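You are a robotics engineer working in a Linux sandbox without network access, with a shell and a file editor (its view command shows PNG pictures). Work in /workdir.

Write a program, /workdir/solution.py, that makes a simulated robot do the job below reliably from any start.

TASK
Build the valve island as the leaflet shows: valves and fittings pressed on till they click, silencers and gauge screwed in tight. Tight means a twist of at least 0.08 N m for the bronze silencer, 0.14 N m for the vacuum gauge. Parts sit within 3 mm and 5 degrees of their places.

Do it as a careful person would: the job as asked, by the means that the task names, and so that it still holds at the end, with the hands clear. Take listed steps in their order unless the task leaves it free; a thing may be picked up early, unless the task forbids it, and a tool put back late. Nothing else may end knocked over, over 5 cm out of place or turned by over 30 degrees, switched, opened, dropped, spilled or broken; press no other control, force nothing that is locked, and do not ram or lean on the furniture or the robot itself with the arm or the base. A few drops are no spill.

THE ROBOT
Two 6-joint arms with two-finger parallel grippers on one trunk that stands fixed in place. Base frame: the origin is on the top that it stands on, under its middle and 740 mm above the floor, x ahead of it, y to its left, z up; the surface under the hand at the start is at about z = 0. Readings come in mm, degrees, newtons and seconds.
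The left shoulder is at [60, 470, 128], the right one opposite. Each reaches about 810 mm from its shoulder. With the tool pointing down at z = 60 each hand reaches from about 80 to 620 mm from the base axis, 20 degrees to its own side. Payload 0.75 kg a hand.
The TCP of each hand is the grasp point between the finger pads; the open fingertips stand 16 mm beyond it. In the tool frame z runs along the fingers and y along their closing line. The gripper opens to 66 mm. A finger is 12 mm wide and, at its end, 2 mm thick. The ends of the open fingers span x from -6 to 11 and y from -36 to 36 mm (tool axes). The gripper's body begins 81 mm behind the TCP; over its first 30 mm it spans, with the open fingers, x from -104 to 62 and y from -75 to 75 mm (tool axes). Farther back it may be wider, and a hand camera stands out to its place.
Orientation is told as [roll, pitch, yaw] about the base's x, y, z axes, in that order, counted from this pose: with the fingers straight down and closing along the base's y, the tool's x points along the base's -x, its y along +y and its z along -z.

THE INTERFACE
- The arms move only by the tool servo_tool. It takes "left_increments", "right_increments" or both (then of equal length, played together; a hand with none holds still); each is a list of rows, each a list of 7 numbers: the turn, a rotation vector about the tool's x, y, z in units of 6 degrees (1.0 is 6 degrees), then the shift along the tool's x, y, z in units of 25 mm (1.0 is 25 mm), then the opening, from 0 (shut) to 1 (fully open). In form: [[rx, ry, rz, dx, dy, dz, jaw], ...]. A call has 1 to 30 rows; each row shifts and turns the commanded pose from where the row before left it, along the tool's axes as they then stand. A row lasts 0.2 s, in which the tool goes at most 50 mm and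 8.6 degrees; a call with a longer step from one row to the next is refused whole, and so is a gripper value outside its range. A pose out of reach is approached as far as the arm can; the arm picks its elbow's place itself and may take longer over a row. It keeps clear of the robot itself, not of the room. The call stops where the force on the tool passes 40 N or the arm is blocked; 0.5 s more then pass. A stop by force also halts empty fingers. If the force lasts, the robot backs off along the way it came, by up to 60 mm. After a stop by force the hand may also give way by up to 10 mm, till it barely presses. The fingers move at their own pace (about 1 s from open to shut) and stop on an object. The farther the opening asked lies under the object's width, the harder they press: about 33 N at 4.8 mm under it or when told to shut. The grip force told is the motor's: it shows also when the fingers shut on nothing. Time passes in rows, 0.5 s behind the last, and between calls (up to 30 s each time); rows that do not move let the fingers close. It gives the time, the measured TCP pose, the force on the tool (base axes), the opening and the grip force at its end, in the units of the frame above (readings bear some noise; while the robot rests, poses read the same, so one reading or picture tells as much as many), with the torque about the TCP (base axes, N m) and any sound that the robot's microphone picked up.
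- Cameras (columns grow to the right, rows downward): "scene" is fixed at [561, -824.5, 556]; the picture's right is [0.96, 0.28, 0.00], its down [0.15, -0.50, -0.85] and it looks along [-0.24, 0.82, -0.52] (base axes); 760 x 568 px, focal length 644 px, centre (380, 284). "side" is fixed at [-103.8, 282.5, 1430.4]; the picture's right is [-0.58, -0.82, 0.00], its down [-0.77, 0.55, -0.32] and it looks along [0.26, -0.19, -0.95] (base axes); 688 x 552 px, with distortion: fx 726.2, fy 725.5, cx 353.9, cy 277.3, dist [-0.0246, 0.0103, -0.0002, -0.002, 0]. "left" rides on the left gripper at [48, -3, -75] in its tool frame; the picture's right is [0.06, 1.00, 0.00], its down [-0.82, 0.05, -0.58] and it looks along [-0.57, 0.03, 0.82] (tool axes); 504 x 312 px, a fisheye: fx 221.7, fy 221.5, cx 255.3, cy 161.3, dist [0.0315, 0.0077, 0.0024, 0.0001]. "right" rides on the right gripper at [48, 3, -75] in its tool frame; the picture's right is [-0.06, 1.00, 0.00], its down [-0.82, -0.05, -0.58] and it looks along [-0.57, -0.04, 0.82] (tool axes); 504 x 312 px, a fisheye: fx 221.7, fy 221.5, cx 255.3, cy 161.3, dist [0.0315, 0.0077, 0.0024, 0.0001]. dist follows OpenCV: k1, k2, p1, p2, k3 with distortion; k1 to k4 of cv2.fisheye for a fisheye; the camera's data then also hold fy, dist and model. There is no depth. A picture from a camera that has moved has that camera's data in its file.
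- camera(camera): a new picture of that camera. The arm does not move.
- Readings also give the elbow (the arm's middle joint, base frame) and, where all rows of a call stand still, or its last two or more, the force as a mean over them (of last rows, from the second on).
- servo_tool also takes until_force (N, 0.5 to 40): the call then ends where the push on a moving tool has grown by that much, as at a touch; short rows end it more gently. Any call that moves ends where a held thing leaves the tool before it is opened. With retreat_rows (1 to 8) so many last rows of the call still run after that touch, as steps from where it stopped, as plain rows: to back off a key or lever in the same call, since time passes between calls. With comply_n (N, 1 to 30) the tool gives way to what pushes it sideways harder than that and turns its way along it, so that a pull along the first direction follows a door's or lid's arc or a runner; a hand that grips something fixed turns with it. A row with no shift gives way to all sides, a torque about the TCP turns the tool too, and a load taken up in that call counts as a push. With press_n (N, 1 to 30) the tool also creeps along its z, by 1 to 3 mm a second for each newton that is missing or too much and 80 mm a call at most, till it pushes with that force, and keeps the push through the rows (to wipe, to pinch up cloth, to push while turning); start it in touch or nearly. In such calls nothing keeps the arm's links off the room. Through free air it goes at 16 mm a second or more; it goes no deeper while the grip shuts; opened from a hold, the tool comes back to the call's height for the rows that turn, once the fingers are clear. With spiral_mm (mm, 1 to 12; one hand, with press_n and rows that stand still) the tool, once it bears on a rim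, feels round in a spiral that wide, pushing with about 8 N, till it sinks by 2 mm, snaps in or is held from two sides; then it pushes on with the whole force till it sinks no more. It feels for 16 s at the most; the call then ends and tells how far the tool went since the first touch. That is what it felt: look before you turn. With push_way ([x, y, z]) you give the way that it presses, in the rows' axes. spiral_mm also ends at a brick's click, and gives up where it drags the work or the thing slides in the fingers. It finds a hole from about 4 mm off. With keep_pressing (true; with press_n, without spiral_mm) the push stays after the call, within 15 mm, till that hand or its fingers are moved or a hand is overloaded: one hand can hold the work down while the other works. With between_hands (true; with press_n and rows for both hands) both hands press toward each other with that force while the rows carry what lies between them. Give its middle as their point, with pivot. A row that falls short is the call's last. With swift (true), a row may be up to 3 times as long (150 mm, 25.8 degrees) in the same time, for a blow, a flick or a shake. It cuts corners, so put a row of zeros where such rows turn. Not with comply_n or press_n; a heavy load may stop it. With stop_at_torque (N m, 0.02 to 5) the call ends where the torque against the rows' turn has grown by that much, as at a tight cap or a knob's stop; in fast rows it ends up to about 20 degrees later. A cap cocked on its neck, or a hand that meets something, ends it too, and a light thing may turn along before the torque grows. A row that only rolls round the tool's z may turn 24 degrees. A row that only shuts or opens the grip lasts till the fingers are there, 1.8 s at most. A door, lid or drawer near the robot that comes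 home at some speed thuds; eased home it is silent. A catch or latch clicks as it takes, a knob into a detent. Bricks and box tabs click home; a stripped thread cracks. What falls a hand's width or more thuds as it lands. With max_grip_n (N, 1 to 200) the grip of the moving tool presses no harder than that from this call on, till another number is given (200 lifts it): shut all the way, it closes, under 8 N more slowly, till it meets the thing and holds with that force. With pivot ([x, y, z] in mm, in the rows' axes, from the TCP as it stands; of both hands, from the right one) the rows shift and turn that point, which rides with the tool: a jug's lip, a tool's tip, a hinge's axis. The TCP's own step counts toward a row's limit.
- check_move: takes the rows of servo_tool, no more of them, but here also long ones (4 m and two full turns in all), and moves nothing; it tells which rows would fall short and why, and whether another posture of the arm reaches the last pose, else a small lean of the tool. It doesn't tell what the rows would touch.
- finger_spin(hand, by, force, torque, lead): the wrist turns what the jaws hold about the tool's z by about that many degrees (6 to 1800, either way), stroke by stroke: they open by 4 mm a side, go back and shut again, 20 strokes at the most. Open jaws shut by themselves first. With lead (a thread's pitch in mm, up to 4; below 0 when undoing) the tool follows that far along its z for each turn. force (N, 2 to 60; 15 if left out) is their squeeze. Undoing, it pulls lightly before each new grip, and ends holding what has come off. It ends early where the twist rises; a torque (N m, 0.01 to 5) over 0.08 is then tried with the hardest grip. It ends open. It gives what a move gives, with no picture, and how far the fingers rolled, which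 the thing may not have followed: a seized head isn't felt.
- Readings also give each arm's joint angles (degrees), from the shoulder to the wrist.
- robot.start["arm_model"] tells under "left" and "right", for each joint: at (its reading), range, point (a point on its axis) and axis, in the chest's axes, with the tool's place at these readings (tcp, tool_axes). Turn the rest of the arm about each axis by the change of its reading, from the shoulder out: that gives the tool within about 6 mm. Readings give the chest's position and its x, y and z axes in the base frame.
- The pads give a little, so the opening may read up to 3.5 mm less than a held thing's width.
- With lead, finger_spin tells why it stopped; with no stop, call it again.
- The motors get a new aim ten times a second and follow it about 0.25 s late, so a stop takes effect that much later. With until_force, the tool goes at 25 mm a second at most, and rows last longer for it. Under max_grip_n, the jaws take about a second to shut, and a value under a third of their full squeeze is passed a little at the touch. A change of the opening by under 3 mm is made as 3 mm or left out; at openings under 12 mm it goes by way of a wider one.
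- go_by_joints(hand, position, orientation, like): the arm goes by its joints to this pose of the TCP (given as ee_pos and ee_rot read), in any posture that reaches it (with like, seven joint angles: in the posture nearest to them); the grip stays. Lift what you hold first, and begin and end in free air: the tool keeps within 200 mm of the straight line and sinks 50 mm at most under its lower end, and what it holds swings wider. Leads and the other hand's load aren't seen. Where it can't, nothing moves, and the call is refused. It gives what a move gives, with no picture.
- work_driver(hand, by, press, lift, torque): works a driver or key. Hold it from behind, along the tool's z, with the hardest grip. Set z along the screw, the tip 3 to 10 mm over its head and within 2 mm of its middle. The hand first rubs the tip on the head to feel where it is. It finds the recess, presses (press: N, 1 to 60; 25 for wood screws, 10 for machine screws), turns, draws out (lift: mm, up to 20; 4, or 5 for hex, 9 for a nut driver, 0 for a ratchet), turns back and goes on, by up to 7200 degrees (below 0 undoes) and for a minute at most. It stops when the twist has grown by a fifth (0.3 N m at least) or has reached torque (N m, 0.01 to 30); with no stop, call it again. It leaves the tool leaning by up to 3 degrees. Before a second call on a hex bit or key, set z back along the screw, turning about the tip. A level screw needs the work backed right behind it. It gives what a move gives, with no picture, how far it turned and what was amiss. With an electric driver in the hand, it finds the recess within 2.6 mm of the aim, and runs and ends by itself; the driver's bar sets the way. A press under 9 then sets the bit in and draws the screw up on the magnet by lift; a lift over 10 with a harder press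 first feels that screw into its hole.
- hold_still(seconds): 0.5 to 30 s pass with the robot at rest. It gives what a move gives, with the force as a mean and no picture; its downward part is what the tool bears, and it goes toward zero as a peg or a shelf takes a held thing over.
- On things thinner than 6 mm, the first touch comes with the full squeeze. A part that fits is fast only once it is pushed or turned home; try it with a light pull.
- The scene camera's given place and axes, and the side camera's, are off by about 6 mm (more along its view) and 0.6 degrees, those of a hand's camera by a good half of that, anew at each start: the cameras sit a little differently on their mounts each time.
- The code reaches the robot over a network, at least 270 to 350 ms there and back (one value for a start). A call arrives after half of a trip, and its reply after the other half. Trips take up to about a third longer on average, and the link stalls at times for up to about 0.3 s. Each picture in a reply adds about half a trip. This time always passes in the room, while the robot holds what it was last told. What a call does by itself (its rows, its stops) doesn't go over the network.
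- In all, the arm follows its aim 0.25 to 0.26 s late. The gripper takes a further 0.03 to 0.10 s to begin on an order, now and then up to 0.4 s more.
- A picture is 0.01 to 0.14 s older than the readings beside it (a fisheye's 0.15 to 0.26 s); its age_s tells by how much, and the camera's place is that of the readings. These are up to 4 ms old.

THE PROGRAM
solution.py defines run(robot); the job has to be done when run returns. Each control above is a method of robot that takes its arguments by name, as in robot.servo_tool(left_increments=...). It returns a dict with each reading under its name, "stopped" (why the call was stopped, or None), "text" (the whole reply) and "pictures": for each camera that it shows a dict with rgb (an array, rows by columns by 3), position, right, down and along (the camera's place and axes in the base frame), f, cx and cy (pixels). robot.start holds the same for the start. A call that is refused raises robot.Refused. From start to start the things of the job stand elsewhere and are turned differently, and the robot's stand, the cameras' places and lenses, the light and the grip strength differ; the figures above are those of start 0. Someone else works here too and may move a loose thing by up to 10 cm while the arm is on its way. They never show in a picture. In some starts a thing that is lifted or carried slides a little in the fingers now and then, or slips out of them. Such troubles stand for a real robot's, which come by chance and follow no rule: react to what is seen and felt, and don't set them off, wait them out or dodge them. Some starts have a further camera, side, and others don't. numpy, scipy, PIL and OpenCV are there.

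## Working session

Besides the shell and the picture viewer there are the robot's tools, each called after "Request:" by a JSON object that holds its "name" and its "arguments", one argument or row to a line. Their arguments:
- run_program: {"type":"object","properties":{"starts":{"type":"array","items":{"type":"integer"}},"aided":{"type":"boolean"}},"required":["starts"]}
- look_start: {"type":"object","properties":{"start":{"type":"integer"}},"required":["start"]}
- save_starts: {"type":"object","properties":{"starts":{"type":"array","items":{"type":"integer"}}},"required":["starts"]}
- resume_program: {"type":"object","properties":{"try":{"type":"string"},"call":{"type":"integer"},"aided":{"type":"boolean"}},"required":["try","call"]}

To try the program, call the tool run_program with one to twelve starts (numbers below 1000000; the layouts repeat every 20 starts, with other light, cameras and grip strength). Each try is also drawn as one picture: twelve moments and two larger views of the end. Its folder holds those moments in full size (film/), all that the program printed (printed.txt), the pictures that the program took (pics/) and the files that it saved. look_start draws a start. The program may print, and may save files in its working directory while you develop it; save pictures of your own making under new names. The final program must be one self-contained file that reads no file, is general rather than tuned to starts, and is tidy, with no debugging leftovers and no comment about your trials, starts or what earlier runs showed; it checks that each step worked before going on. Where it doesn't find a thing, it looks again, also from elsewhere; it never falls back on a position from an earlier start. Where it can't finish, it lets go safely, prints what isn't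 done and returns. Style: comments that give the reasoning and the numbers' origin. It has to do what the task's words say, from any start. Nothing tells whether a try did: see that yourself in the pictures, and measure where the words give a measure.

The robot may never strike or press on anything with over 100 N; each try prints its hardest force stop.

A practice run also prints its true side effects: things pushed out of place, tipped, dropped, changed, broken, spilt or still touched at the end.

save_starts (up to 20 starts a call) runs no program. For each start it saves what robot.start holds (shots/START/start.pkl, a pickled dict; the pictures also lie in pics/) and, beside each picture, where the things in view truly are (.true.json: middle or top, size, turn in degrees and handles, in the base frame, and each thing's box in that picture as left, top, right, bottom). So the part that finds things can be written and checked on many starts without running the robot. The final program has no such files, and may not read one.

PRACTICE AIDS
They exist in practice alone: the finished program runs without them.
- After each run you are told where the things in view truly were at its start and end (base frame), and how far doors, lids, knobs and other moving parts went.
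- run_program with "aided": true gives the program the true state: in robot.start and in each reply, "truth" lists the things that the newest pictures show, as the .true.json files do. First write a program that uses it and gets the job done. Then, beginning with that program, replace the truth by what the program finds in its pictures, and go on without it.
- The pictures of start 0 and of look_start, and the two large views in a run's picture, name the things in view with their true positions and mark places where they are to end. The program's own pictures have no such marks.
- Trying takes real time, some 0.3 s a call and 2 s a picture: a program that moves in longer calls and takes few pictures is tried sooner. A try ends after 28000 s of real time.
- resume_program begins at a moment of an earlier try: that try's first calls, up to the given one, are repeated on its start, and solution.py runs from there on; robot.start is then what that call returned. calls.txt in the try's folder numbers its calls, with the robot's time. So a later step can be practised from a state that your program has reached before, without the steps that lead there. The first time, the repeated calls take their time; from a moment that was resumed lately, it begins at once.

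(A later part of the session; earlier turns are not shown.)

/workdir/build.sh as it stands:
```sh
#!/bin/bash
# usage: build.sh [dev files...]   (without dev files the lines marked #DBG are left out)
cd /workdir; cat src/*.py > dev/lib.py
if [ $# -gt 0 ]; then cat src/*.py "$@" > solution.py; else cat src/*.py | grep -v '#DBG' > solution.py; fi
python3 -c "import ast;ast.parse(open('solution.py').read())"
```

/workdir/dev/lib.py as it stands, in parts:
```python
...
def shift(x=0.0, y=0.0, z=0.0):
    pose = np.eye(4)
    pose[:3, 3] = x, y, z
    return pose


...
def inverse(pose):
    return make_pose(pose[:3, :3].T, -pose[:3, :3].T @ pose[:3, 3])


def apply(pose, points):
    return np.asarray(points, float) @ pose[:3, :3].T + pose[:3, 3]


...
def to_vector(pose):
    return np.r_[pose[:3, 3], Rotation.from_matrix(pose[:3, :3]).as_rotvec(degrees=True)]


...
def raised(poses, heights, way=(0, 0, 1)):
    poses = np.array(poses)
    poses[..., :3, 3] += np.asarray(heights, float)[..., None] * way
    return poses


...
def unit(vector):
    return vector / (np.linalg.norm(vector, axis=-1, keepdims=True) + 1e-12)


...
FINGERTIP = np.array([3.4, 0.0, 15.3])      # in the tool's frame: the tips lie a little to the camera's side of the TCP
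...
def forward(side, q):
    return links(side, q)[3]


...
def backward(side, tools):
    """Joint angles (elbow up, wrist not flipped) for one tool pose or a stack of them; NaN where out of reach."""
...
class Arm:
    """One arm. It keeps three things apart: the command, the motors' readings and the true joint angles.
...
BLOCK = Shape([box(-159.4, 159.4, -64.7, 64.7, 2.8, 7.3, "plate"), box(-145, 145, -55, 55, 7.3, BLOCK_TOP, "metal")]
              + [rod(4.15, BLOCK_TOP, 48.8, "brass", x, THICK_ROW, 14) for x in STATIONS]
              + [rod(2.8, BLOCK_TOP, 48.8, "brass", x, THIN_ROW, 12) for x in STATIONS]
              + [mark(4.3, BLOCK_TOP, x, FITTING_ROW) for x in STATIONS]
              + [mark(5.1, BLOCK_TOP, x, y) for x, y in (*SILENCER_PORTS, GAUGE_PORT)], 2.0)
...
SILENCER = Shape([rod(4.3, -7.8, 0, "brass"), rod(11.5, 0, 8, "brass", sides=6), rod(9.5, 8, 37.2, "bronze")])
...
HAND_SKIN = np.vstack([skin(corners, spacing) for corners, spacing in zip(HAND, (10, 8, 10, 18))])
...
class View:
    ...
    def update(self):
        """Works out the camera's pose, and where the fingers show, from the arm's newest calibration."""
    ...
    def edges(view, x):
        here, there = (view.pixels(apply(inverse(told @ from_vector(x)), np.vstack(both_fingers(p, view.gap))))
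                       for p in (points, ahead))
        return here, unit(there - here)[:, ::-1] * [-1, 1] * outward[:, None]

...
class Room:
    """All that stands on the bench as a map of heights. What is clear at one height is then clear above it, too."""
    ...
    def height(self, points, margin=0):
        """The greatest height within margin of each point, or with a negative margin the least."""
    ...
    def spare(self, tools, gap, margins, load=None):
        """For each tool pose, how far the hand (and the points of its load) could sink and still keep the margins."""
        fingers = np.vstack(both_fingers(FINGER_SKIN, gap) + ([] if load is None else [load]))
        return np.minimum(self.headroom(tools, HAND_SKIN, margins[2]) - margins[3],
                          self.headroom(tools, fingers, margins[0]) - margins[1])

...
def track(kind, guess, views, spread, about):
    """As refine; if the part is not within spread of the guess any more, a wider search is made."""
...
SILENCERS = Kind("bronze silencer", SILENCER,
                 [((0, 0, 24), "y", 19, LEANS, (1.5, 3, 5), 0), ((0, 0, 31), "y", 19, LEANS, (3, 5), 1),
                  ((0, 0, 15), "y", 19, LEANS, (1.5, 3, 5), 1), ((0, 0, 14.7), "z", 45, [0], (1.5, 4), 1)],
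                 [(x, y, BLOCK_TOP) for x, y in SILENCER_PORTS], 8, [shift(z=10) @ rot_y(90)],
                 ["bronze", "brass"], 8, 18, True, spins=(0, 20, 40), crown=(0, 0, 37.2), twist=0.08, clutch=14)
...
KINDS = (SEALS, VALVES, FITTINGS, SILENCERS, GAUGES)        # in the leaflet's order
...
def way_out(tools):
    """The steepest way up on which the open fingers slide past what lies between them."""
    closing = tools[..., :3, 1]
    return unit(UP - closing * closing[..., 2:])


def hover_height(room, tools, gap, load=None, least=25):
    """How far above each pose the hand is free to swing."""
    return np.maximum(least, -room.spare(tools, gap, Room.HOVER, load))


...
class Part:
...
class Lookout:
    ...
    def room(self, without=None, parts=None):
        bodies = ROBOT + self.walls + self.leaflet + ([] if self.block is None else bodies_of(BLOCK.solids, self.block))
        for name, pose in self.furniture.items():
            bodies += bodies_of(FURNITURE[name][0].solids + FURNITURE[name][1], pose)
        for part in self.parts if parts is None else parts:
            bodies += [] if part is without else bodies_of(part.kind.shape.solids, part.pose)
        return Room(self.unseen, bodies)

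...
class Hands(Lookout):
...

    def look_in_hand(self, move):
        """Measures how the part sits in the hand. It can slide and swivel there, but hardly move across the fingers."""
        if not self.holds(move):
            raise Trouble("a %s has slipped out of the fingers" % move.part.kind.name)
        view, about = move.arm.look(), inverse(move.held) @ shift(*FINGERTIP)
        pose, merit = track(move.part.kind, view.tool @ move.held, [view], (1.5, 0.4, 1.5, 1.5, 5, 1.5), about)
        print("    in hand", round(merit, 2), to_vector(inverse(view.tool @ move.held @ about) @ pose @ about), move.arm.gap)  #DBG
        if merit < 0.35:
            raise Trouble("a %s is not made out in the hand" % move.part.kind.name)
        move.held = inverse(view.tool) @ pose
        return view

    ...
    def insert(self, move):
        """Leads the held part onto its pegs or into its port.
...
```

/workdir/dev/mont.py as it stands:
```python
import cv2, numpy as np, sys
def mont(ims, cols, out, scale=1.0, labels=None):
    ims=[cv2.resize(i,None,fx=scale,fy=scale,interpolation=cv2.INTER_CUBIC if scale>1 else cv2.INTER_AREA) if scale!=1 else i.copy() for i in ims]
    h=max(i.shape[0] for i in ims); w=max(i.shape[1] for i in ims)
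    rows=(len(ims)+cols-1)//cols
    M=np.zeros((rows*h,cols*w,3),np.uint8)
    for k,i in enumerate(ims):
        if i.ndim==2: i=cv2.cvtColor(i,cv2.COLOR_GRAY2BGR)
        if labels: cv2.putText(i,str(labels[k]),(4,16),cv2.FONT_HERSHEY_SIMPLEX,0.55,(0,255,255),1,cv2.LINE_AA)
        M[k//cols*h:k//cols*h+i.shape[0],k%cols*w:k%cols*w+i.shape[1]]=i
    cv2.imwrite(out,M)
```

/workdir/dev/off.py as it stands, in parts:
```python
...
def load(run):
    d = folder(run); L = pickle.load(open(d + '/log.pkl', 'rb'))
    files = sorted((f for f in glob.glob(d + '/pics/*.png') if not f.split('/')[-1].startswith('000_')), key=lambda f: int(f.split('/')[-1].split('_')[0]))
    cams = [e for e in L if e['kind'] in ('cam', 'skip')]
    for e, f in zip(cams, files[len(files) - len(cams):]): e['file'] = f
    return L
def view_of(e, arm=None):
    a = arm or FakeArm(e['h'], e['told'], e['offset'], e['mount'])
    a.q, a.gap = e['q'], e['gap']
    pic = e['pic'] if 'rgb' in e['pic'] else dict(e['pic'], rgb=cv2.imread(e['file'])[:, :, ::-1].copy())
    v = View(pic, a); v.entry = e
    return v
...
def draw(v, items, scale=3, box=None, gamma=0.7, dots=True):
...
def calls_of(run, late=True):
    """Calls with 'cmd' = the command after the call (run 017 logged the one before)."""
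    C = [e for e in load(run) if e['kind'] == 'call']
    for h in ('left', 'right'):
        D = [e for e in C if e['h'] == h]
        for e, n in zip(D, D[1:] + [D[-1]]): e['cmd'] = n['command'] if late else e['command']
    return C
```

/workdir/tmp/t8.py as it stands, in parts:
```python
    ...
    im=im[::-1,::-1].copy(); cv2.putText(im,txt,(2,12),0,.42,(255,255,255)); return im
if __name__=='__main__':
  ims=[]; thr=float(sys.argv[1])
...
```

```bash
cd /workdir && cat > tmp/a1.py <<'E'
import sys; sys.path.insert(0,'dev')
from off import *
C = calls_of('019_start23')
for e in C[-40:]:
    if e['reply']['clock'] > 300 and e['reply']['clock'] < 345:
        print(e['call'], e['reply']['clock'], e['h'], e['control'], e['tag'][1:], e['q'].round(1), e['reply'][e['h']+'_finger_gap'], e['reply']['stopped'], e['reply'][e['h']+'_contact_force'], e['reply'][e['h']+'_ee_pos'])
E
python3 tmp/a1.py; ls runs/019_start23; tail -5 runs/019_start23/calls.txt
```

```text
152 302.8 left servo_tool ['follow', 'swing', 'travel'] [ 76.9  41.   71.4 -49.4  79.8 -71.1] 14.5 None [-0.9, 1.7, 0.7] [319.6, 14.1, 69.2]
154 304.6 left go_by_joints ['funnel', 'insert', 'bring'] [ 76.9  41.1  71.4 -49.5  79.9 -71.1] 14.5 None [1.1, 1.3, 0.3] [319.4, 14.2, 69.0]
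155 306.5 left servo_tool ['follow', 'funnel', 'insert'] [ 76.7  41.4  72.  -50.4  78.9 -69.8] 14.5 None [0.3, 0.2, 0.9] [323.0, 14.3, 64.6]
156 307.6 left servo_tool ['nudge', 'funnel', 'insert'] [ 76.7  41.6  72.  -50.5  78.7 -69.7] 14.5 None [-1.0, 4.2, 0.7] [323.2, 13.6, 62.7]
157 308.9 left servo_tool ['nudge', 'funnel', 'insert'] [ 76.8  41.8  72.2 -50.7  78.4 -69. ] 14.5 None [-0.5, -0.4, 1.4] [322.9, 13.2, 60.6]
158 310.1 left servo_tool ['nudge', 'funnel', 'insert'] [ 77.   41.8  73.  -50.8  78.  -68.4] 14.5 None [0.2, 0.1, 0.9] [320.5, 14.2, 56.3]
159 311.2 left servo_tool ['nudge', 'funnel', 'insert'] [ 77.   41.9  73.  -50.8  77.8 -68.2] 14.5 None [-0.1, -1.5, 0.4] [320.5, 13.4, 55.6]
160 315.7 left servo_tool ['seek', 'insert', 'bring'] [ 77.5  42.9  74.7 -53.4  76.6 -64.4] 14.5 stopped in row 2 (left hand): it sank and bears again, or is held from two sides; the commanded pose is now the measured one [-1.0, 1.7, 4.0] [320.7, 14.6, 43.9]
161 316.8 left go_by_joints ['insert', 'bring', 'assemble'] [ 77.5  42.9  74.7 -53.4  76.6 -64.5] 14.5 None [0.9, 1.5, 0.3] [320.7, 14.6, 44.0]
162 318.1 left servo_tool ['nudge', 'push', 'bring'] [ 77.5  42.9  74.6 -53.3  76.6 -64.5] 14.5 None [1.4, 0.1, 3.0] [320.6, 14.6, 43.9]
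163 319.4 left servo_tool ['nudge', 'push', 'bring'] [ 77.5  42.9  74.6 -53.2  76.6 -64.5] 14.5 None [0.2, -0.1, 4.8] [320.6, 14.7, 43.9]
164 320.7 left servo_tool ['nudge', 'push', 'bring'] [ 77.5  42.9  74.7 -53.3  76.6 -64.4] 14.5 None [-0.1, -1.6, 4.8] [320.7, 14.7, 43.8]
165 322.0 left servo_tool ['nudge', 'push', 'bring'] [ 77.5  42.9  74.7 -53.4  76.6 -64.3] 14.5 None [-0.7, -2.3, 10.9] [320.8, 14.7, 43.7]
166 323.2 left servo_tool ['nudge', 'push', 'bring'] [ 77.5  42.9  74.8 -53.5  76.5 -64.3] 14.5 None [-2.4, -1.7, 13.0] [320.9, 14.8, 43.6]
167 324.6 left servo_tool ['nudge', 'push', 'bring'] [ 77.5  42.9  75.  -53.8  76.4 -64.6] 14.5 None [0.3, 2.2, 14.2] [320.9, 14.9, 43.4]
168 325.9 left servo_tool ['nudge', 'push', 'bring'] [ 77.5  42.9  75.  -53.8  76.4 -64.5] 14.5 None [0.8, -1.5, 16.9] [320.9, 15.0, 43.4]
169 327.1 left servo_tool ['nudge', 'push', 'bring'] [ 77.5  42.9  75.1 -53.8  76.3 -64.4] 14.5 None [-1.7, -3.2, 22.1] [320.9, 15.1, 42.4]
170 328.2 left servo_tool ['relax', 'bring', 'assemble'] [ 77.6  42.9  75.2 -53.8  76.3 -64.7] 14.5 None [-0.2, 2.4, 0.6] [320.6, 14.9, 42.6]
171 329.7 left servo_tool ['set_gap', 'let_go', 'bring'] [ 77.5  42.9  75.1 -53.6  76.  -64.6] 27.4 None [0.5, -1.7, -0.9] [320.8, 14.5, 41.7]
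172 330.8 left servo_tool ['relax', 'recover', 'assemble'] [ 77.5  42.9  75.1 -53.6  76.  -64.6] 27.4 None [0.4, -1.2, -0.7] [320.9, 14.5, 41.7]
173 331.9 right servo_tool ['relax', 'recover', 'assemble'] [  6.9 -26.5 115.1   4.   90.9   7.8] 66.0 None [-2.4, -0.8, -2.4] [278.1, -429.4, 231.1]
174 340.3 left servo_tool ['relax', 'recover', 'assemble'] [ 77.5  42.8  75.1 -53.6  75.9 -64.6] 27.4 None [0.2, -0.8, 1.0] [321.1, 13.9, 42.5]
175 341.4 right servo_tool ['relax', 'recover', 'assemble'] [  7.  -26.3 114.7   4.   90.9   7.8] 66.0 None [0.0, -0.2, -0.6] [279.3, -429.0, 232.6]
calls.txt
film
film.png
log.pkl
pics
printed.txt
solution.py
187 396.8 s servo_tool
188 405.7 s servo_tool
189 406.7 s servo_tool
190 415.5 s servo_tool
191 416.6 s servo_tool
```

```bash
cd /workdir && cat > tmp/a2.py <<'E'
import sys; sys.path.insert(0,'dev')
from off import *
L = load('019_start23')
st = [e for e in L if e['kind']=='state'][-1]['state']
e = [e for e in L if e['kind']=='call' and e['call']==171][0]
print(st['parts'])
tool = forward('left', e['q']+e['offset']); print(tool, e['offset'])
class J(Lookout):
    def __init__(s): pass
j = J(); j.__dict__.update(st['job']); K={k.name:k for k in KINDS}
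j.parts=[Part(K[n],p) for n,p,*_ in st['parts']]
r = j.room()
h = hover_height(r, tool, 27.4); print(h, way_out(tool))
for z in (10,25,50,100): print(z, backward('left', raised(tool,z,way_out(tool)))-e['offset'], r.spare(raised(tool,z), 27.4, Room.HOVER))
print(to_vector(j.block), j.leaflet, j.walls)
pts = apply(tool, HAND_SKIN); d = pts[:,2]-r.height(pts,10); print(pts[d.argmin()], d.min())
E
python3 tmp/a2.py
```

```text
[('valve seal', array([[  0.  ,   1.  ,   0.01, 430.26],
       [  1.  ,  -0.  ,  -0.01, 268.35],
       [ -0.01,   0.01,  -1.  ,  20.41],
       [  0.  ,   0.  ,   0.  ,   1.  ]]), None, False, False), ('valve seal', array([[  0.  ,   1.  ,   0.01, 429.97],
       [  1.  ,  -0.  ,   0.02, 212.45],
       [  0.02,   0.01,  -1.  ,  20.59],
       [  0.  ,   0.  ,   0.  ,   1.  ]]), None, False, False), ('valve seal', array([[ -0.  ,  -1.  ,   0.01, 430.64],
       [ -1.  ,   0.  ,   0.04, 324.64],
       [ -0.04,  -0.01,  -1.  ,  20.87],
       [  0.  ,   0.  ,   0.  ,   1.  ]]), None, False, False), ('valve seal', array([[  0.01,   1.  ,   0.01, 431.19],
       [  1.  ,  -0.01,   0.02, 380.42],
       [  0.02,   0.01,  -1.  ,  20.78],
       [  0.  ,   0.  ,   0.  ,   1.  ]]), None, False, False), ('solenoid valve', array([[  -0.01,    0.73,    0.69,  410.2 ],
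       [  -0.01,   -0.69,    0.73, -372.66],
       [   1.  ,    0.  ,    0.01,   18.15],
       [   0.  ,    0.  ,    0.  ,    1.  ]]), None, False, False), ('solenoid valve', array([[   0.14,   -0.81,    0.58,  497.78],
       [   0.  ,   -0.58,   -0.81, -307.51],
       [   0.99,    0.11,   -0.08,   14.83],
       [   0.  ,    0.  ,    0.  ,    1.  ]]), None, False, False), ('solenoid valve', array([[  -0.21,    0.06,   -0.97,  242.2 ],
       [  -0.01,    1.  ,    0.07, -362.69],
       [   0.98,    0.02,   -0.21,   21.8 ],
       [   0.  ,    0.  ,    0.  ,    1.  ]]), None, False, False), ('solenoid valve', array([[  -0.21,    0.88,   -0.42,  223.91],
       [  -0.02,    0.43,    0.9 , -290.54],
       [   0.98,    0.2 ,   -0.07,   17.78],
       [   0.  ,    0.  ,    0.  ,    1.  ]]), None, False, False), ('push-in fitting', array([[  0.11,   0.99,   0.01, 331.89],
       [ -0.99,   0.11,  -0.  , -34.91],
       [ -0.  ,  -0.01,   1.  ,  35.63],
       [  0.  ,   0.  ,   0.  ,   1.  ]]), 1, True, True), ('push-in fitting', array([[ -0.05,  -0.18,  -0.98, 302.89],
       [ -0.24,  -0.95,   0.18, 445.19],
       [ -0.97,   0.25,   0.  ,   8.45],
       [  0.  ,   0.  ,   0.  ,   1.  ]]), None, False, False), ('push-in fitting', array([[  0.09,   1.  ,  -0.04, 327.41],
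       [ -1.  ,   0.09,   0.01,  10.03],
       [  0.01,   0.04,   1.  ,  34.18],
       [  0.  ,   0.  ,   0.  ,   1.  ]]), None, True, False), ('push-in fitting', array([[  0.19,   0.98,  -0.02, 337.33],
       [ -0.98,   0.19,  -0.01, -78.75],
       [ -0.01,   0.02,   1.  ,  34.71],
       [  0.  ,   0.  ,   0.  ,   1.  ]]), 0, True, True), ('bronze silencer', array([[   0.78,    0.48,   -0.39,  429.25],
       [  -0.32,   -0.22,   -0.92, -220.53],
       [  -0.53,    0.85,   -0.02,   17.2 ],
       [   0.  ,    0.  ,    0.  ,    1.  ]]), None, False, False), ('bronze silencer', array([[   0.06,    0.07,    1.  ,  360.22],
       [   0.87,    0.49,   -0.09, -432.25],
       [  -0.49,    0.87,   -0.03,   17.42],
       [   0.  ,    0.  ,    0.  ,    1.  ]]), None, False, False), ('vacuum gauge', array([[   0.86,    0.51,    0.03,  517.97],
       [  -0.51,    0.86,   -0.02, -424.4 ],
       [  -0.04,    0.  ,    1.  ,    6.2 ],
       [   0.  ,    0.  ,    0.  ,    1.  ]]), None, False, False)]
[[  0.58   0.27   0.77 316.46]
 [  0.18  -0.96   0.2    6.8 ]
 [  0.8    0.03  -0.6   47.34]
 [  0.     0.     0.     1.  ]] [ 1.01 -0.17 -0.1  -1.65 -0.31  0.7 ]
[754.51] [-0.01  0.03  1.  ]
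10 [ 77.49  41.93  74.9  -53.32  76.7  -65.61] [-744.51]
25 [ 77.49  40.49  74.44 -52.96  77.79 -67.2 ] [-729.51]
50 [ 77.5   38.3   73.32 -52.41  79.73 -69.95] [-704.51]
100 [ 77.51  34.74  69.66 -51.54  84.02 -75.81] [-654.51]
[365.4   -9.13   0.     0.     0.   -83.7 ] [array([[ 521.56,  207.91,    1.33],
       [ 675.82,  204.49,  269.05],
       [ 515.12, -220.03,   -0.43],
       [ 669.38, -223.46,  267.28],
       [ 521.56,  207.91,    0.  ],
       [ 675.82,  204.49,    0.  ],
       [ 515.12, -220.03,   -0.  ],
       [ 669.38, -223.46,    0.  ],
       [ 735.82,  204.49,    0.  ],
       [ 729.38, -223.46,    0.  ]])] [array([[  720., -1000.,     0.],
       [  720.,  1000.,     0.],
       [  840., -1000.,     0.],
       [  840.,  1000.,     0.],
       [  720., -1000.,   900.],
       [  720.,  1000.,   900.],
       [  840., -1000.,   900.],
       [  840.,  1000.,   900.]]), array([[-200.  ,  640.87,    0.  ],
       [-200.  , 1000.  ,    0.  ],
       [ 840.  ,  640.87,    0.  ],
       [ 840.  , 1000.  ,    0.  ],
       [-200.  ,  640.87,  900.  ],
       [-200.  , 1000.  ,  900.  ],
       [ 840.  ,  640.87,  900.  ],
       [ 840.  , 1000.  ,  900.  ]])]
[110.06  -9.93 155.49] -744.5132657129167
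```

```bash
cd /workdir && cat tmp/ins.py; grep -A30 "MOVE bronze" runs/019_start0/printed.txt | cut -c1-200
```

```text
import sys,re,glob
for run in sys.argv[1:]:
  for f in sorted(glob.glob(f'runs/{run}*/printed.txt')):
    print('==',f); cur=None; rows=[]; nf=0
    def flush():
        global rows,nf
        if rows: print('   f%d'%nf,' | '.join('%4.1f %4.1f %4.1f F%2.0f'%(r[0],r[1],r[2],r[5]) for r in (rows[0],rows[1],rows[-1])), end='\n'); nf=0
        rows=[]
    for l in open(f):
        if l.startswith('MOVE'): flush(); w=l.split(); print(' '.join(w[2:6]), re.search(r'leans.*\]',l).group(0)); nf=-1
        if l.startswith('      funnel'): 
            flush(); nf+=1
        if l.startswith('    insert'): rows.append([float(x) for x in re.findall(r'-?\d+\.?\d*',l)])
        if l.startswith('    push'): flush(); print('     ',l.strip())
        if l.startswith('Trouble'): flush(); print('     ',l.strip())
MOVE bronze silencer 0 left seat cost 9.8 19 31 leans [50. 40.] t 476.3
    hover 0.51 2.0
      funnel [ 0.2  -0.23  0.66] [-0.28  0.21  0.3 ]
    down [ 0.44 -0.42  3.28] [ 1.2 -1.2  0.5]
    down [0.23 0.05 0.83] [ 0.7 -1.2 -0.3]
    shut 18.4 19 [ 0.38  0.52 -0.63]
      track wide 0.46 0.83 11.8
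    in hand 0.83 [  0.73   2.22  -3.51  -5.83  11.8  -17.46] 18.4
    in hand 0.88 [ -1.58  -1.24   0.     8.3   -5.68 -17.27] 18.4
    block 0.9 [ 0.65 -0.15  0.23 -0.    0.03  0.06]
      funnel [-0.19 -0.69  0.24] [-0.13 -0.04  0.26]
    seek ['clock: 547.8', 'the left tool went since the first touch: [-2.2, 0.4, -0.4]']
    SEEK 8 2 t 17.6 [-1.75 -0.51  8.06] [-0.9  0.2 11.2] set() q [ 48.  44.  57. -20. 103. -75.]
    after [-1.87 -0.82  8.18] [-0.8  2.8  0.3]
    in hand 0.76 [ 1.02  0.29 -0.52  0.83  0.99  0.2 ] 18.1
    block 0.96 [ 0.79 -0.22 -0.09  0.01  0.02 -0.  ]
      funnel [ 0.11  0.13 -0.59] [-0.1  -0.33  0.1 ]
    seek ['clock: 578.6', 'the left tool went since the first touch: [-1.9, -1.0, -0.4]']
    SEEK 8 3 t 17.6 [-1.33 -1.29  8.45] [-1.8  3.2  6.6] set() q [ 50.  36.  70. -24.  90. -88.]
    after [-1.39 -1.73  8.56] [-0.6  2.7 -1. ]
    in hand 0.66 [ -0.28  -0.71  -1.27   9.15  -4.65 -17.25] 18.1
    block 0.96 [ 0.44 -0.    0.06 -0.01  0.03 -0.08]
      funnel [ 0.01 -0.55  0.74] [-0.32  0.2   0.23]
    seek ['clock: 609.2', 'the left tool went since the first touch: [-5.4, -0.5, -1.7]']
    SEEK 8 4 t 17.6 [-5.   -1.16  7.73] [-0.6 -2.6  9.6] set() q [ 51.  37.  71. -24.  90. -87.]
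    after [-5.14 -0.67  7.88] [-1.7  1.7 -0.9]
Trouble: a bronze silencer does not go in.
    in hand 0.8 [ 0.09  0.01 -0.78  0.09 -0.19  0.08] 18.4
ution.py", line 2130, in build
    return self.assemble()
           ~~~~~~~~~~~~~^^
```

```bash
cd /workdir && cat > tmp/a3.py <<'E'
import sys; sys.path.insert(0,'dev')
from off import *
L = load('019_start0'); K={k.name:k for k in KINDS}
cams=[e for e in L if e['kind']=='cam' and e['held'] and e['held'][0]=='bronze silencer']
ims=[]
for i,e in enumerate(cams):
    v=view_of(e); v.arm.grey=e['grey']
    nxt = cams[i+1]['held'][1] if i+1<len(cams) else e['held'][1]
    pose=v.tool@nxt
    T=[t for t in e['truth'] if 'silencer' in t['name']]
    t=min(T,key=lambda t:np.linalg.norm(np.subtract(t['centre'],pose[:3,3])))
    print(e['clock'], apply(pose,SILENCERS.middle), pose[:3,2], {k:t[k] for k in t if k not in('box',)})
    ims.append(draw(v,[(SILENCER,pose),(BLOCK,e['block'])],3,170))
print([t for t in cams[1]['truth'] if 'block' in t['name'] or 'manif' in t['name']], to_vector(cams[1]['block']))
cv2.imwrite('tmp/a3.png', np.hstack(ims[:4]))
E
python3 tmp/a3.py
```

```text
515.5 [ 313.2  -166.75   37.96] [-0.15  0.96  0.23] {'name': 'bronze silencer', 'centre': [305.0, -168.0, 40.0], 'size': [23.0, 20.0, 46.0], 'yaw': 174.0, 'tilt': 92, 'foot_top_z': [28.0, 53.0]}
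521.9 [432.1  164.92  77.46] [-0.01  0.02  1.  ] {'name': 'bronze silencer', 'centre': [421.0, 167.0, 77.0], 'size': [23.0, 20.0, 46.0], 'yaw': 160.0, 'tilt': 22, 'foot_top_z': [50.0, 104.0]}
552.7 [430.96 163.58  73.46] [-0.   -0.03  1.  ] {'name': 'bronze silencer', 'centre': [419.0, 167.0, 73.0], 'size': [23.0, 20.0, 46.0], 'yaw': 141.0, 'tilt': 24, 'foot_top_z': [45.0, 100.0]}
583.3 [430.06 164.29  74.27] [ 0.01 -0.    1.  ] {'name': 'bronze silencer', 'centre': [417.0, 167.0, 72.0], 'size': [23.0, 20.0, 46.0], 'yaw': 140.0, 'tilt': 28, 'foot_top_z': [45.0, 100.0]}
620.4 [239.51  -7.05  39.71] [-0.01  0.02  1.  ] {'name': 'bronze silencer', 'centre': [228.0, -7.0, 38.0], 'size': [23.0, 20.0, 46.0], 'yaw': 143.0, 'tilt': 35, 'foot_top_z': [11.0, 66.0]}
[{'name': 'manifold block', 'centre': [401.0, 42.0, 25.0], 'size': [320.0, 130.0, 50.0], 'yaw': -88.0, 'tilt': 0, 'foot_top_z': [0.0, 50.0]}] [406.37  40.94   0.     0.     0.   -87.76]
```

View /workdir/tmp/a3.png

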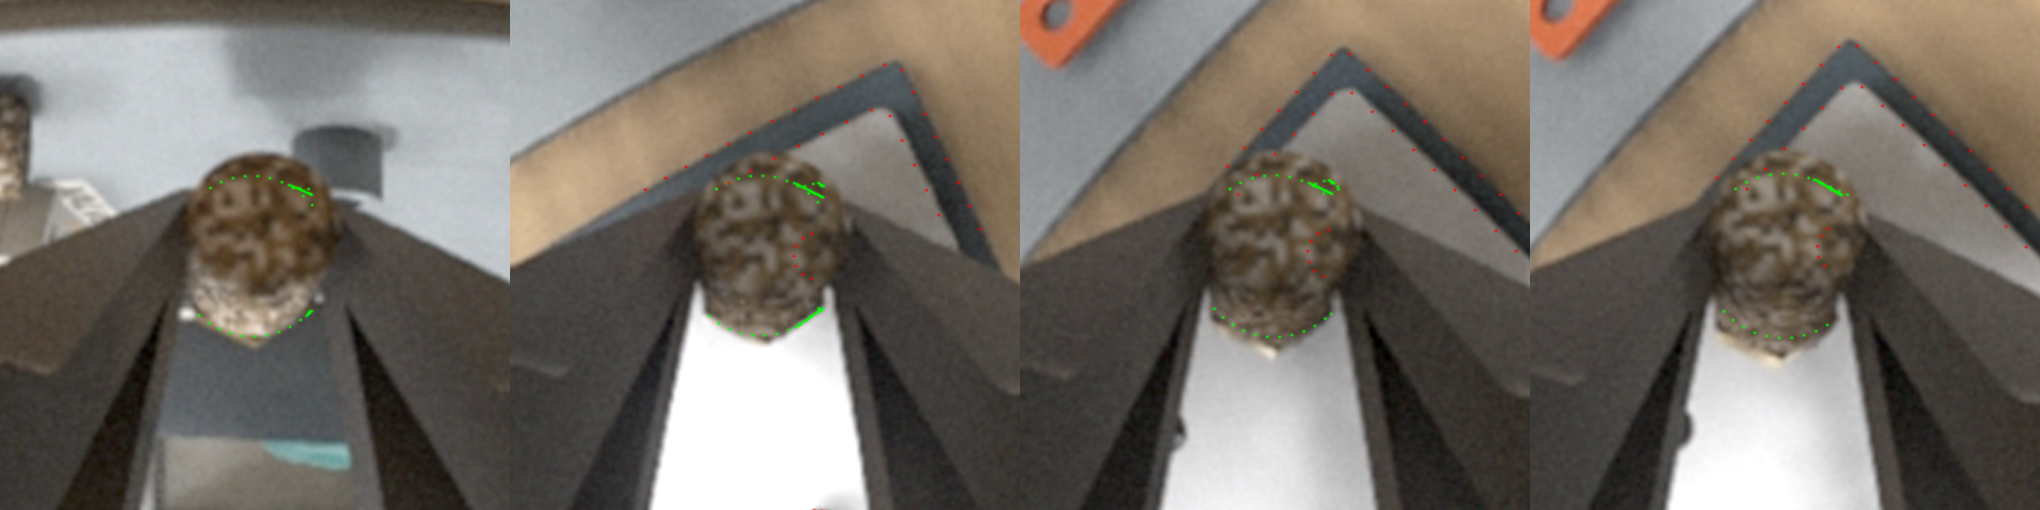

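```bash
cd /workdir && for s in 0 4; do grep -E "SCREW|stroke|tighten|Trouble" runs/017_start$s/printed.txt | sed -e 's/set()//; s/{.snap.}//' | awk '/tighten/{printf " %s:%.2f",$2,$3; next}{printf "\n%s",$0}' | sed -E 's/([0-9]\.[0-9]{2})[0-9]+/\1/g; s/  +/ /g' | cut -c1-330; done
```

```text
Trouble: a push-in fitting is not where it was.
Trouble: the fingers met something beside a bronze silencer.
Trouble: the arm can't come near.
SCREW bronze silencer left 320 [1.16 0.29 0.67] t 2297.2
 stroke 18.6 18.6 0.03 [-0.34 -0.12 -2.4 ] [ 0.1 -1.2 4.6] back 0.00 [ 0.07 -1.08 -1.63]
 stroke 18.6 18.4 0.03 [-0.03 -0.54 -0.95] [0.2 0. 1. ] back -0.00 [ 0.62 -1.63 -0.15]
 stroke 18.4 18.4 0.02 [ 1.1 -0.9 -0.57] [ 4.3 -3.3 0.6] back -0.00 [ 2.25 -2.29 0.56]
 stroke 18.4 18.6 0.04 [ 0.33 -0.61 -0.03] [0.7 0.4 0.2] back 0.01 [ 0.82 -1.47 1.61] 3:0.14 4:0.11 5:0.13 6:0.09 7:0.15 8:0.16 9:0.16 10:0.18
Trouble: a bronze silencer does not go in.
SCREW bronze silencer left 320 [ 0.36 0.94 -0.32] t 2839.4
 stroke 18.6 18.6 -0.00 [-1.01 -0.18 -2.6 ] [-1.3 0. 7.3] back 0.02 [-0.08 -0.32 -1.72]
 stroke 18.6 18.6 -0.01 [-0.9 -0.54 -0.92] [-1.5 1.4 -0.5] back -0.00 [ 0.28 -0.3 -0.27]
 stroke 18.6 18.6 0.00 [ 0.34 -1. 0.44] [ 0.5 -1.3 0. ] back -0.00 [ 1.69 -1.55 1.45]
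 stroke 18.6 18.6 0.13 [ 0.36 -0.94 1.26] [-1.6 0.1 2.8] back 0.00 [ 1.92 -1.7 2.61] 3:0.24
Trouble: the fingers met something beside a vacuum gauge.
Trouble: the fingers met something beside a vacuum gauge.
Trouble: the fingers met something beside a vacuum gauge.
Trouble: the fingers met something beside a vacuum gauge.
Trouble: the fingers met something beside a vacuum gauge.
Trouble: the arm was stopped on its way.
Trouble: the fingers met something beside a vacuum gauge.
SCREW vacuum gauge right 320 [0.17 0.46 2.34] t 3544.6
 stroke 41.3 41.3 0.05 [ 0.18 -0.24 -0.98] [-2.3 -2. 0.8] back -0.03 [-0.37 0.29 0.18] 3:0.05 4:0.06 5:0.07 6:0.06 7:0.02 10:0.07 11:0.00 14:0.08 15:0.03 16:0.03 17:0.07 18:0.06 19:0.07 20:0.04 21:0.07 22:0.01 25:0.07 26:0.05 27:0.06 28:0.08 29:0.05 30:0.03
 stroke 41.3 40.8 0.03 [-0.04 0.28 1.85] [ 1.9 1.7 -0.1] back -0.03 [-0.27 1.19 3.27]
 stroke 41.0 40.8 0.06 [0.14 1.21 3.41] [ 2.5 3. -0.1] back -0.01 [0.05 1.82 4.88]
 stroke 41.0 41.9 0.28 [-0.75 -0.58 2.71] [1.6 0.6 0.6] back -0.00 [-0.98 0.21 3.91] 3:0.52

SCREW bronze silencer left 320 [0.18 0.24 0.26] t 1810.5
 stroke 18.5 18.5 0.01 [-0.49 0.22 -2.73] [-1.5 1.4 3.3] back 0.02 [-1.22 0.73 -1.72]
 stroke 18.5 18.5 0.02 [-0.03 -0.07 0.12] [ 0.6 0. -1.3] back -0.03 [0.2 0.36 0.51]
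 stroke 18.5 18.5 0.05 [-0.24 0.17 0.76] [ 1.2 0.6 -0.6] back -0.04 [-0.29 0.62 0.86] 3:0.02 4:0.02 5:-0.00 6:0.05 7:0.02 8:0.05 9:0.03 10:0.01 11:0.07 12:0.01 13:0.05 14:0.05 15:0.01 16:0.05 17:0.06 18:0.04 19:0.05 20:0.03 21:0.05 22:0.05 23:0.04 24:0.03 25:0.02 26:0.03 27:0.05 28:0.00 29:0.05 30:0.01
 stroke 18.2 18.5 0.11 [-0.23 -0.26 1.65] [ 1. -1.4 -0.1] back 0.00 [-0.31 0.28 2.32] 3:0.15 4:0.21
SCREW bronze silencer left 320 [0.14 0.56 1.26] t 2179.4
 stroke 18.5 18.5 0.01 [-1.47 0.38 -3.01] [-2.6 1.3 4.4] back -0.03 [-1.38 1.09 -2.27]
 stroke 18.5 18.5 0.06 [-1.18 0.21 0.19] [-2.2 1. -0.1] back 0.03 [-0.92 1.05 1.08]
 stroke 18.2 18.2 0.03 [-0.82 0.04 2.24] [-2.2 2.8 -0.5] back -0.02 [-0.32 0.58 2.55]
Trouble: the wrist was stopped.
SCREW bronze silencer left 320 [-0.29 -0.52 0.14] t 2291.2
 stroke 18.5 18.9 0.12 [-0. -0.02 -2.68] [0. 0.5 0.8] back 0.00 [ 0.91 -1.33 0.79] 3:0.17
SCREW vacuum gauge right 320 [-0.06 0.06 0.98] t 2426.3
 stroke 41.3 41.3 0.00 [ 0.13 -0.17 -1.21] [0.3 0.9 1.3] back 0.01 [ 1.92 0.71 -0.41]
 stroke 41.3 41.3 0.02 [ 0.57 1.08 -0.94] [ 1.4 0.4 -0.8] back 0.00 [2.51 2.23 0.37]
 stroke 40.9 40.9 0.07 [ 0.51 1.13 -1.51] [1.9 2.6 0.5] back -0.04 [ 2.86 2.67 -0.13] 3:0.05 4:0.06 5:0.04 6:0.05 7:0.04 8:0.05 9:0.03 10:0.04 11:0.07 12:0.07 13:0.08 14:0.08 15:0.05 16:0.02 17:0.02 18:0.08 19:0.05 20:0.03 21:0.06 22:0.06 23:0.03 24:0.06 25:0.02 26:0.08 27:0.07 28:0.05 29:0.05 30:0.03
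Trouble: the wrist was stopped.
SCREW vacuum gauge right 120 [0.2 0.07 0.48] t 2572.3
 stroke 40.9 41.6 0.33 [-0.9 0.19 -2.65] [0. 0.3 2.4] back -0.02 [-2.45 1.89 -1.18] 3:0.66
```

```bash
cd /workdir
cat > tmp/sil.py <<'E'
import sys; sys.path.insert(0,'dev')
from off import *
def cases(name='bronze silencer', runs=('017_start0','017_start4','019_start0','019_start4','019_start9')):
    out=[]
    for run in runs:
        L=load(run); cams=[e for e in L if e['kind']=='cam']
        for i,e in enumerate(cams):
            if e['held'] and e['held'][0]==name and e['tag'][1]=='look_in_hand':
                v=view_of(e); v.arm.grey=e['grey']; pose=v.tool@e['held'][1]
                T=[t for t in e['truth'] if t['name']==name]
                if not T: continue
                t=min(T,key=lambda t:np.linalg.norm(np.subtract(t['centre'],pose[:3,3])))
                out.append((run,e,v,t))
    return out
if __name__=='__main__':
    ims=[]
    for run,e,v,t in cases():
        held=e['held'][1]; about=inverse(held)@shift(*FINGERTIP); t0=time.time()
        pose,merit=track(SILENCERS,v.tool@held,[v],(1.5,0.4,1.5,1.5,5,1.5),about)
        ray=unit(apply(pose,[0,0,20])-v.camera[:3,3])
        print(run,e['clock'],e['tag'][2],'merit %.2f tilt %.1f prior %.1f true %d  endon %.0f t %.1f'%(merit,np.degrees(np.arccos(pose[2,2])),np.degrees(np.arccos((v.tool@held)[2,2])),t['tilt'],np.degrees(np.arccos(-ray@pose[:3,2])),time.time()-t0), apply(pose,SILENCERS.middle)-t['centre'])
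        ims.append(draw(v,[(SILENCER,pose)],2,125))
    while len(ims)%8: ims.append(ims[0]*0)
    cv2.imwrite('tmp/sil.png',np.vstack([np.hstack(ims[i:i+8]) for i in range(0,len(ims),8)]))
E
./build.sh dev/dbg.py && python3 tmp/sil.py
```

```text
Traceback (most recent call last):
  File "/workdir/tmp/sil.py", line 24, in <module>
    cv2.imwrite('tmp/sil.png',np.vstack([np.hstack(ims[i:i+8]) for i in range(0,len(ims),8)]))
                              ~~~~~~~~~^^^^^^^^^^^^^^^^^^^^^^^^^^^^^^^^^^^^^^^^^^^^^^^^^^^^^^
ValueError: need at least one array to concatenate
```

```bash
cd /workdir && sed -i "s/e\['tag'\]\[1\]=='look_in_hand'/e['tag'][0]=='look_in_hand'/; s/e\['tag'\]\[2\]/e['tag'][1]/" tmp/sil.py && python3 tmp/sil.py
```

```text
017_start0 2231.7 pick merit 0.77 tilt 90.9 prior 93.4 true 91  endon 20 t 0.3 [ 2.89 -1.62  0.37]
017_start0 2241.7 carry merit 0.71 tilt 0.9 prior 0.8 true 1  endon 19 t 0.2 [ 6.26 -1.26 -1.6 ]
017_start0 2411.6 pick merit 1.05 tilt 90.2 prior 89.4 true 91  endon 76 t 0.2 [ 6.17 -0.9   0.58]
017_start0 2418.8 carry merit 0.99 tilt 1.5 prior 0.7 true 1  endon 77 t 0.2 [ 3.85 -2.13  0.95]
017_start0 2450.5 carry merit 0.99 tilt 1.5 prior 0.1 true 1  endon 79 t 0.2 [ 3.5  -1.26  2.14]
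017_start0 2466.8 carry merit 1.01 tilt 0.4 prior 0.1 true 1  endon 79 t 0.2 [ 3.99 -1.24  0.89]
017_start0 2498.5 carry merit 0.99 tilt 0.7 prior 0.4 true 2  endon 79 t 0.2 [ 3.64 -2.07  1.14]
017_start0 2528.8 carry merit 0.98 tilt 0.5 prior 0.4 true 2  endon 79 t 0.2 [ 3.38 -1.91  1.35]
017_start0 2545.2 carry merit 0.95 tilt 0.4 prior 0.5 true 2  endon 79 t 0.2 [ 3.38 -2.01  1.03]
017_start0 2575.1 carry merit 1.02 tilt 0.7 prior 0.6 true 2  endon 79 t 0.2 [ 2.99 -1.13  1.77]
017_start0 2591.6 carry merit 0.98 tilt 0.4 prior 0.2 true 1  endon 79 t 0.2 [ 3.14 -1.56  1.6 ]
017_start0 2630.8 carry merit 1.04 tilt 89.3 prior 89.7 true 90  endon 79 t 0.2 [ 6.31 -1.35  2.49]
017_start0 2712.8 pick merit 1.07 tilt 89.4 prior 89.7 true 91  endon 75 t 0.2 [ 5.41 -1.7   0.85]
017_start0 2719.7 carry merit 1.00 tilt 0.6 prior 0.2 true 2  endon 75 t 0.2 [ 4.36 -1.11  2.74]
017_start0 2750.6 carry merit 1.04 tilt 0.1 prior 0.2 true 2  endon 75 t 0.2 [ 4.51 -0.76  1.85]
017_start0 2782.4 carry merit 0.99 tilt 1.9 prior 0.1 true 1  endon 73 t 0.2 [ 4.02 -1.29  0.86]
017_start4 1744.7 pick merit 0.97 tilt 91.6 prior 91.0 true 92  endon 75 t 0.2 [-3.2  -1.18  0.61]
017_start4 1755.8 carry merit 1.01 tilt 3.0 prior 0.9 true 1  endon 73 t 0.2 [-2.47 -2.28  1.37]
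017_start4 1962.7 pick merit 1.06 tilt 90.4 prior 89.7 true 90  endon 86 t 0.2 [-2.83 -1.94  0.84]
017_start4 1969.1 carry merit 0.98 tilt 1.0 prior 0.1 true 1  endon 87 t 0.2 [-2.11 -1.81  1.4 ]
017_start4 1986.6 carry merit 0.99 tilt 2.4 prior 0.5 true 2  endon 89 t 0.2 [-2.09 -1.6   1.28]
017_start4 2010.3 carry merit 1.00 tilt 3.2 prior 0.5 true 3  endon 91 t 0.2 [-2.52 -1.43  0.71]
017_start4 2040.6 carry merit 1.03 tilt 0.9 prior 0.0 true 0  endon 92 t 0.2 [-2.6  -1.6   1.34]
017_start4 2057.6 carry merit 1.01 tilt 0.6 prior 0.3 true 1  endon 92 t 0.2 [-2.48 -1.79  0.73]
017_start4 2080.9 carry merit 1.03 tilt 0.2 prior 0.2 true 1  endon 92 t 0.2 [-1.99 -1.38  1.18]
017_start4 2105.8 carry merit 1.00 tilt 1.4 prior 0.0 true 2  endon 94 t 0.2 [-1.76 -1.93  1.63]
017_start4 2122.8 carry merit 1.00 tilt 0.8 prior 0.1 true 1  endon 94 t 0.2 [-2.19 -1.8   0.68]
      track wide 0.46 0.83 11.8
019_start0 515.5 pick merit 0.83 tilt 76.6 prior 89.5 true 92  endon 11 t 0.5 [ 8.2   1.25 -2.04]
019_start0 521.9 carry merit 0.88 tilt 1.0 prior 0.4 true 22  endon 11 t 0.2 [11.1  -2.08  0.46]
019_start0 552.7 carry merit 0.76 tilt 1.5 prior 0.2 true 24  endon 10 t 0.2 [11.96 -3.42  0.46]
019_start0 583.3 carry merit 0.66 tilt 0.7 prior 0.6 true 28  endon 9 t 0.2 [13.06 -2.71  2.27]
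019_start0 620.4 carry merit 0.80 tilt 1.0 prior 1.1 true 35  endon 9 t 0.2 [11.43 -0.35  2.43]
019_start4 517.3 pick merit 1.06 tilt 89.8 prior 91.3 true 91  endon 103 t 0.2 [-2.31 -2.05 -0.26]
019_start4 522.4 carry merit 1.02 tilt 91.8 prior 90.3 true 91  endon 105 t 0.2 [-1.45 -1.95  0.78]
019_start4 577.3 pick merit 0.84 tilt 90.2 prior 90.0 true 91  endon 22 t 0.2 [-3.09 -1.57  0.61]
019_start4 585.1 carry merit 0.69 tilt 0.1 prior 0.6 true 1  endon 22 t 0.2 [-2.02 -2.04  0.3 ]
019_start9 591.9 pick merit 1.04 tilt 107.5 prior 107.3 true 106  endon 137 t 0.2 [-2.2   1.64 -1.6 ]
019_start9 597.1 carry merit 0.97 tilt 90.2 prior 90.1 true 89  endon 137 t 0.2 [-3.12 -0.81  1.04]
```

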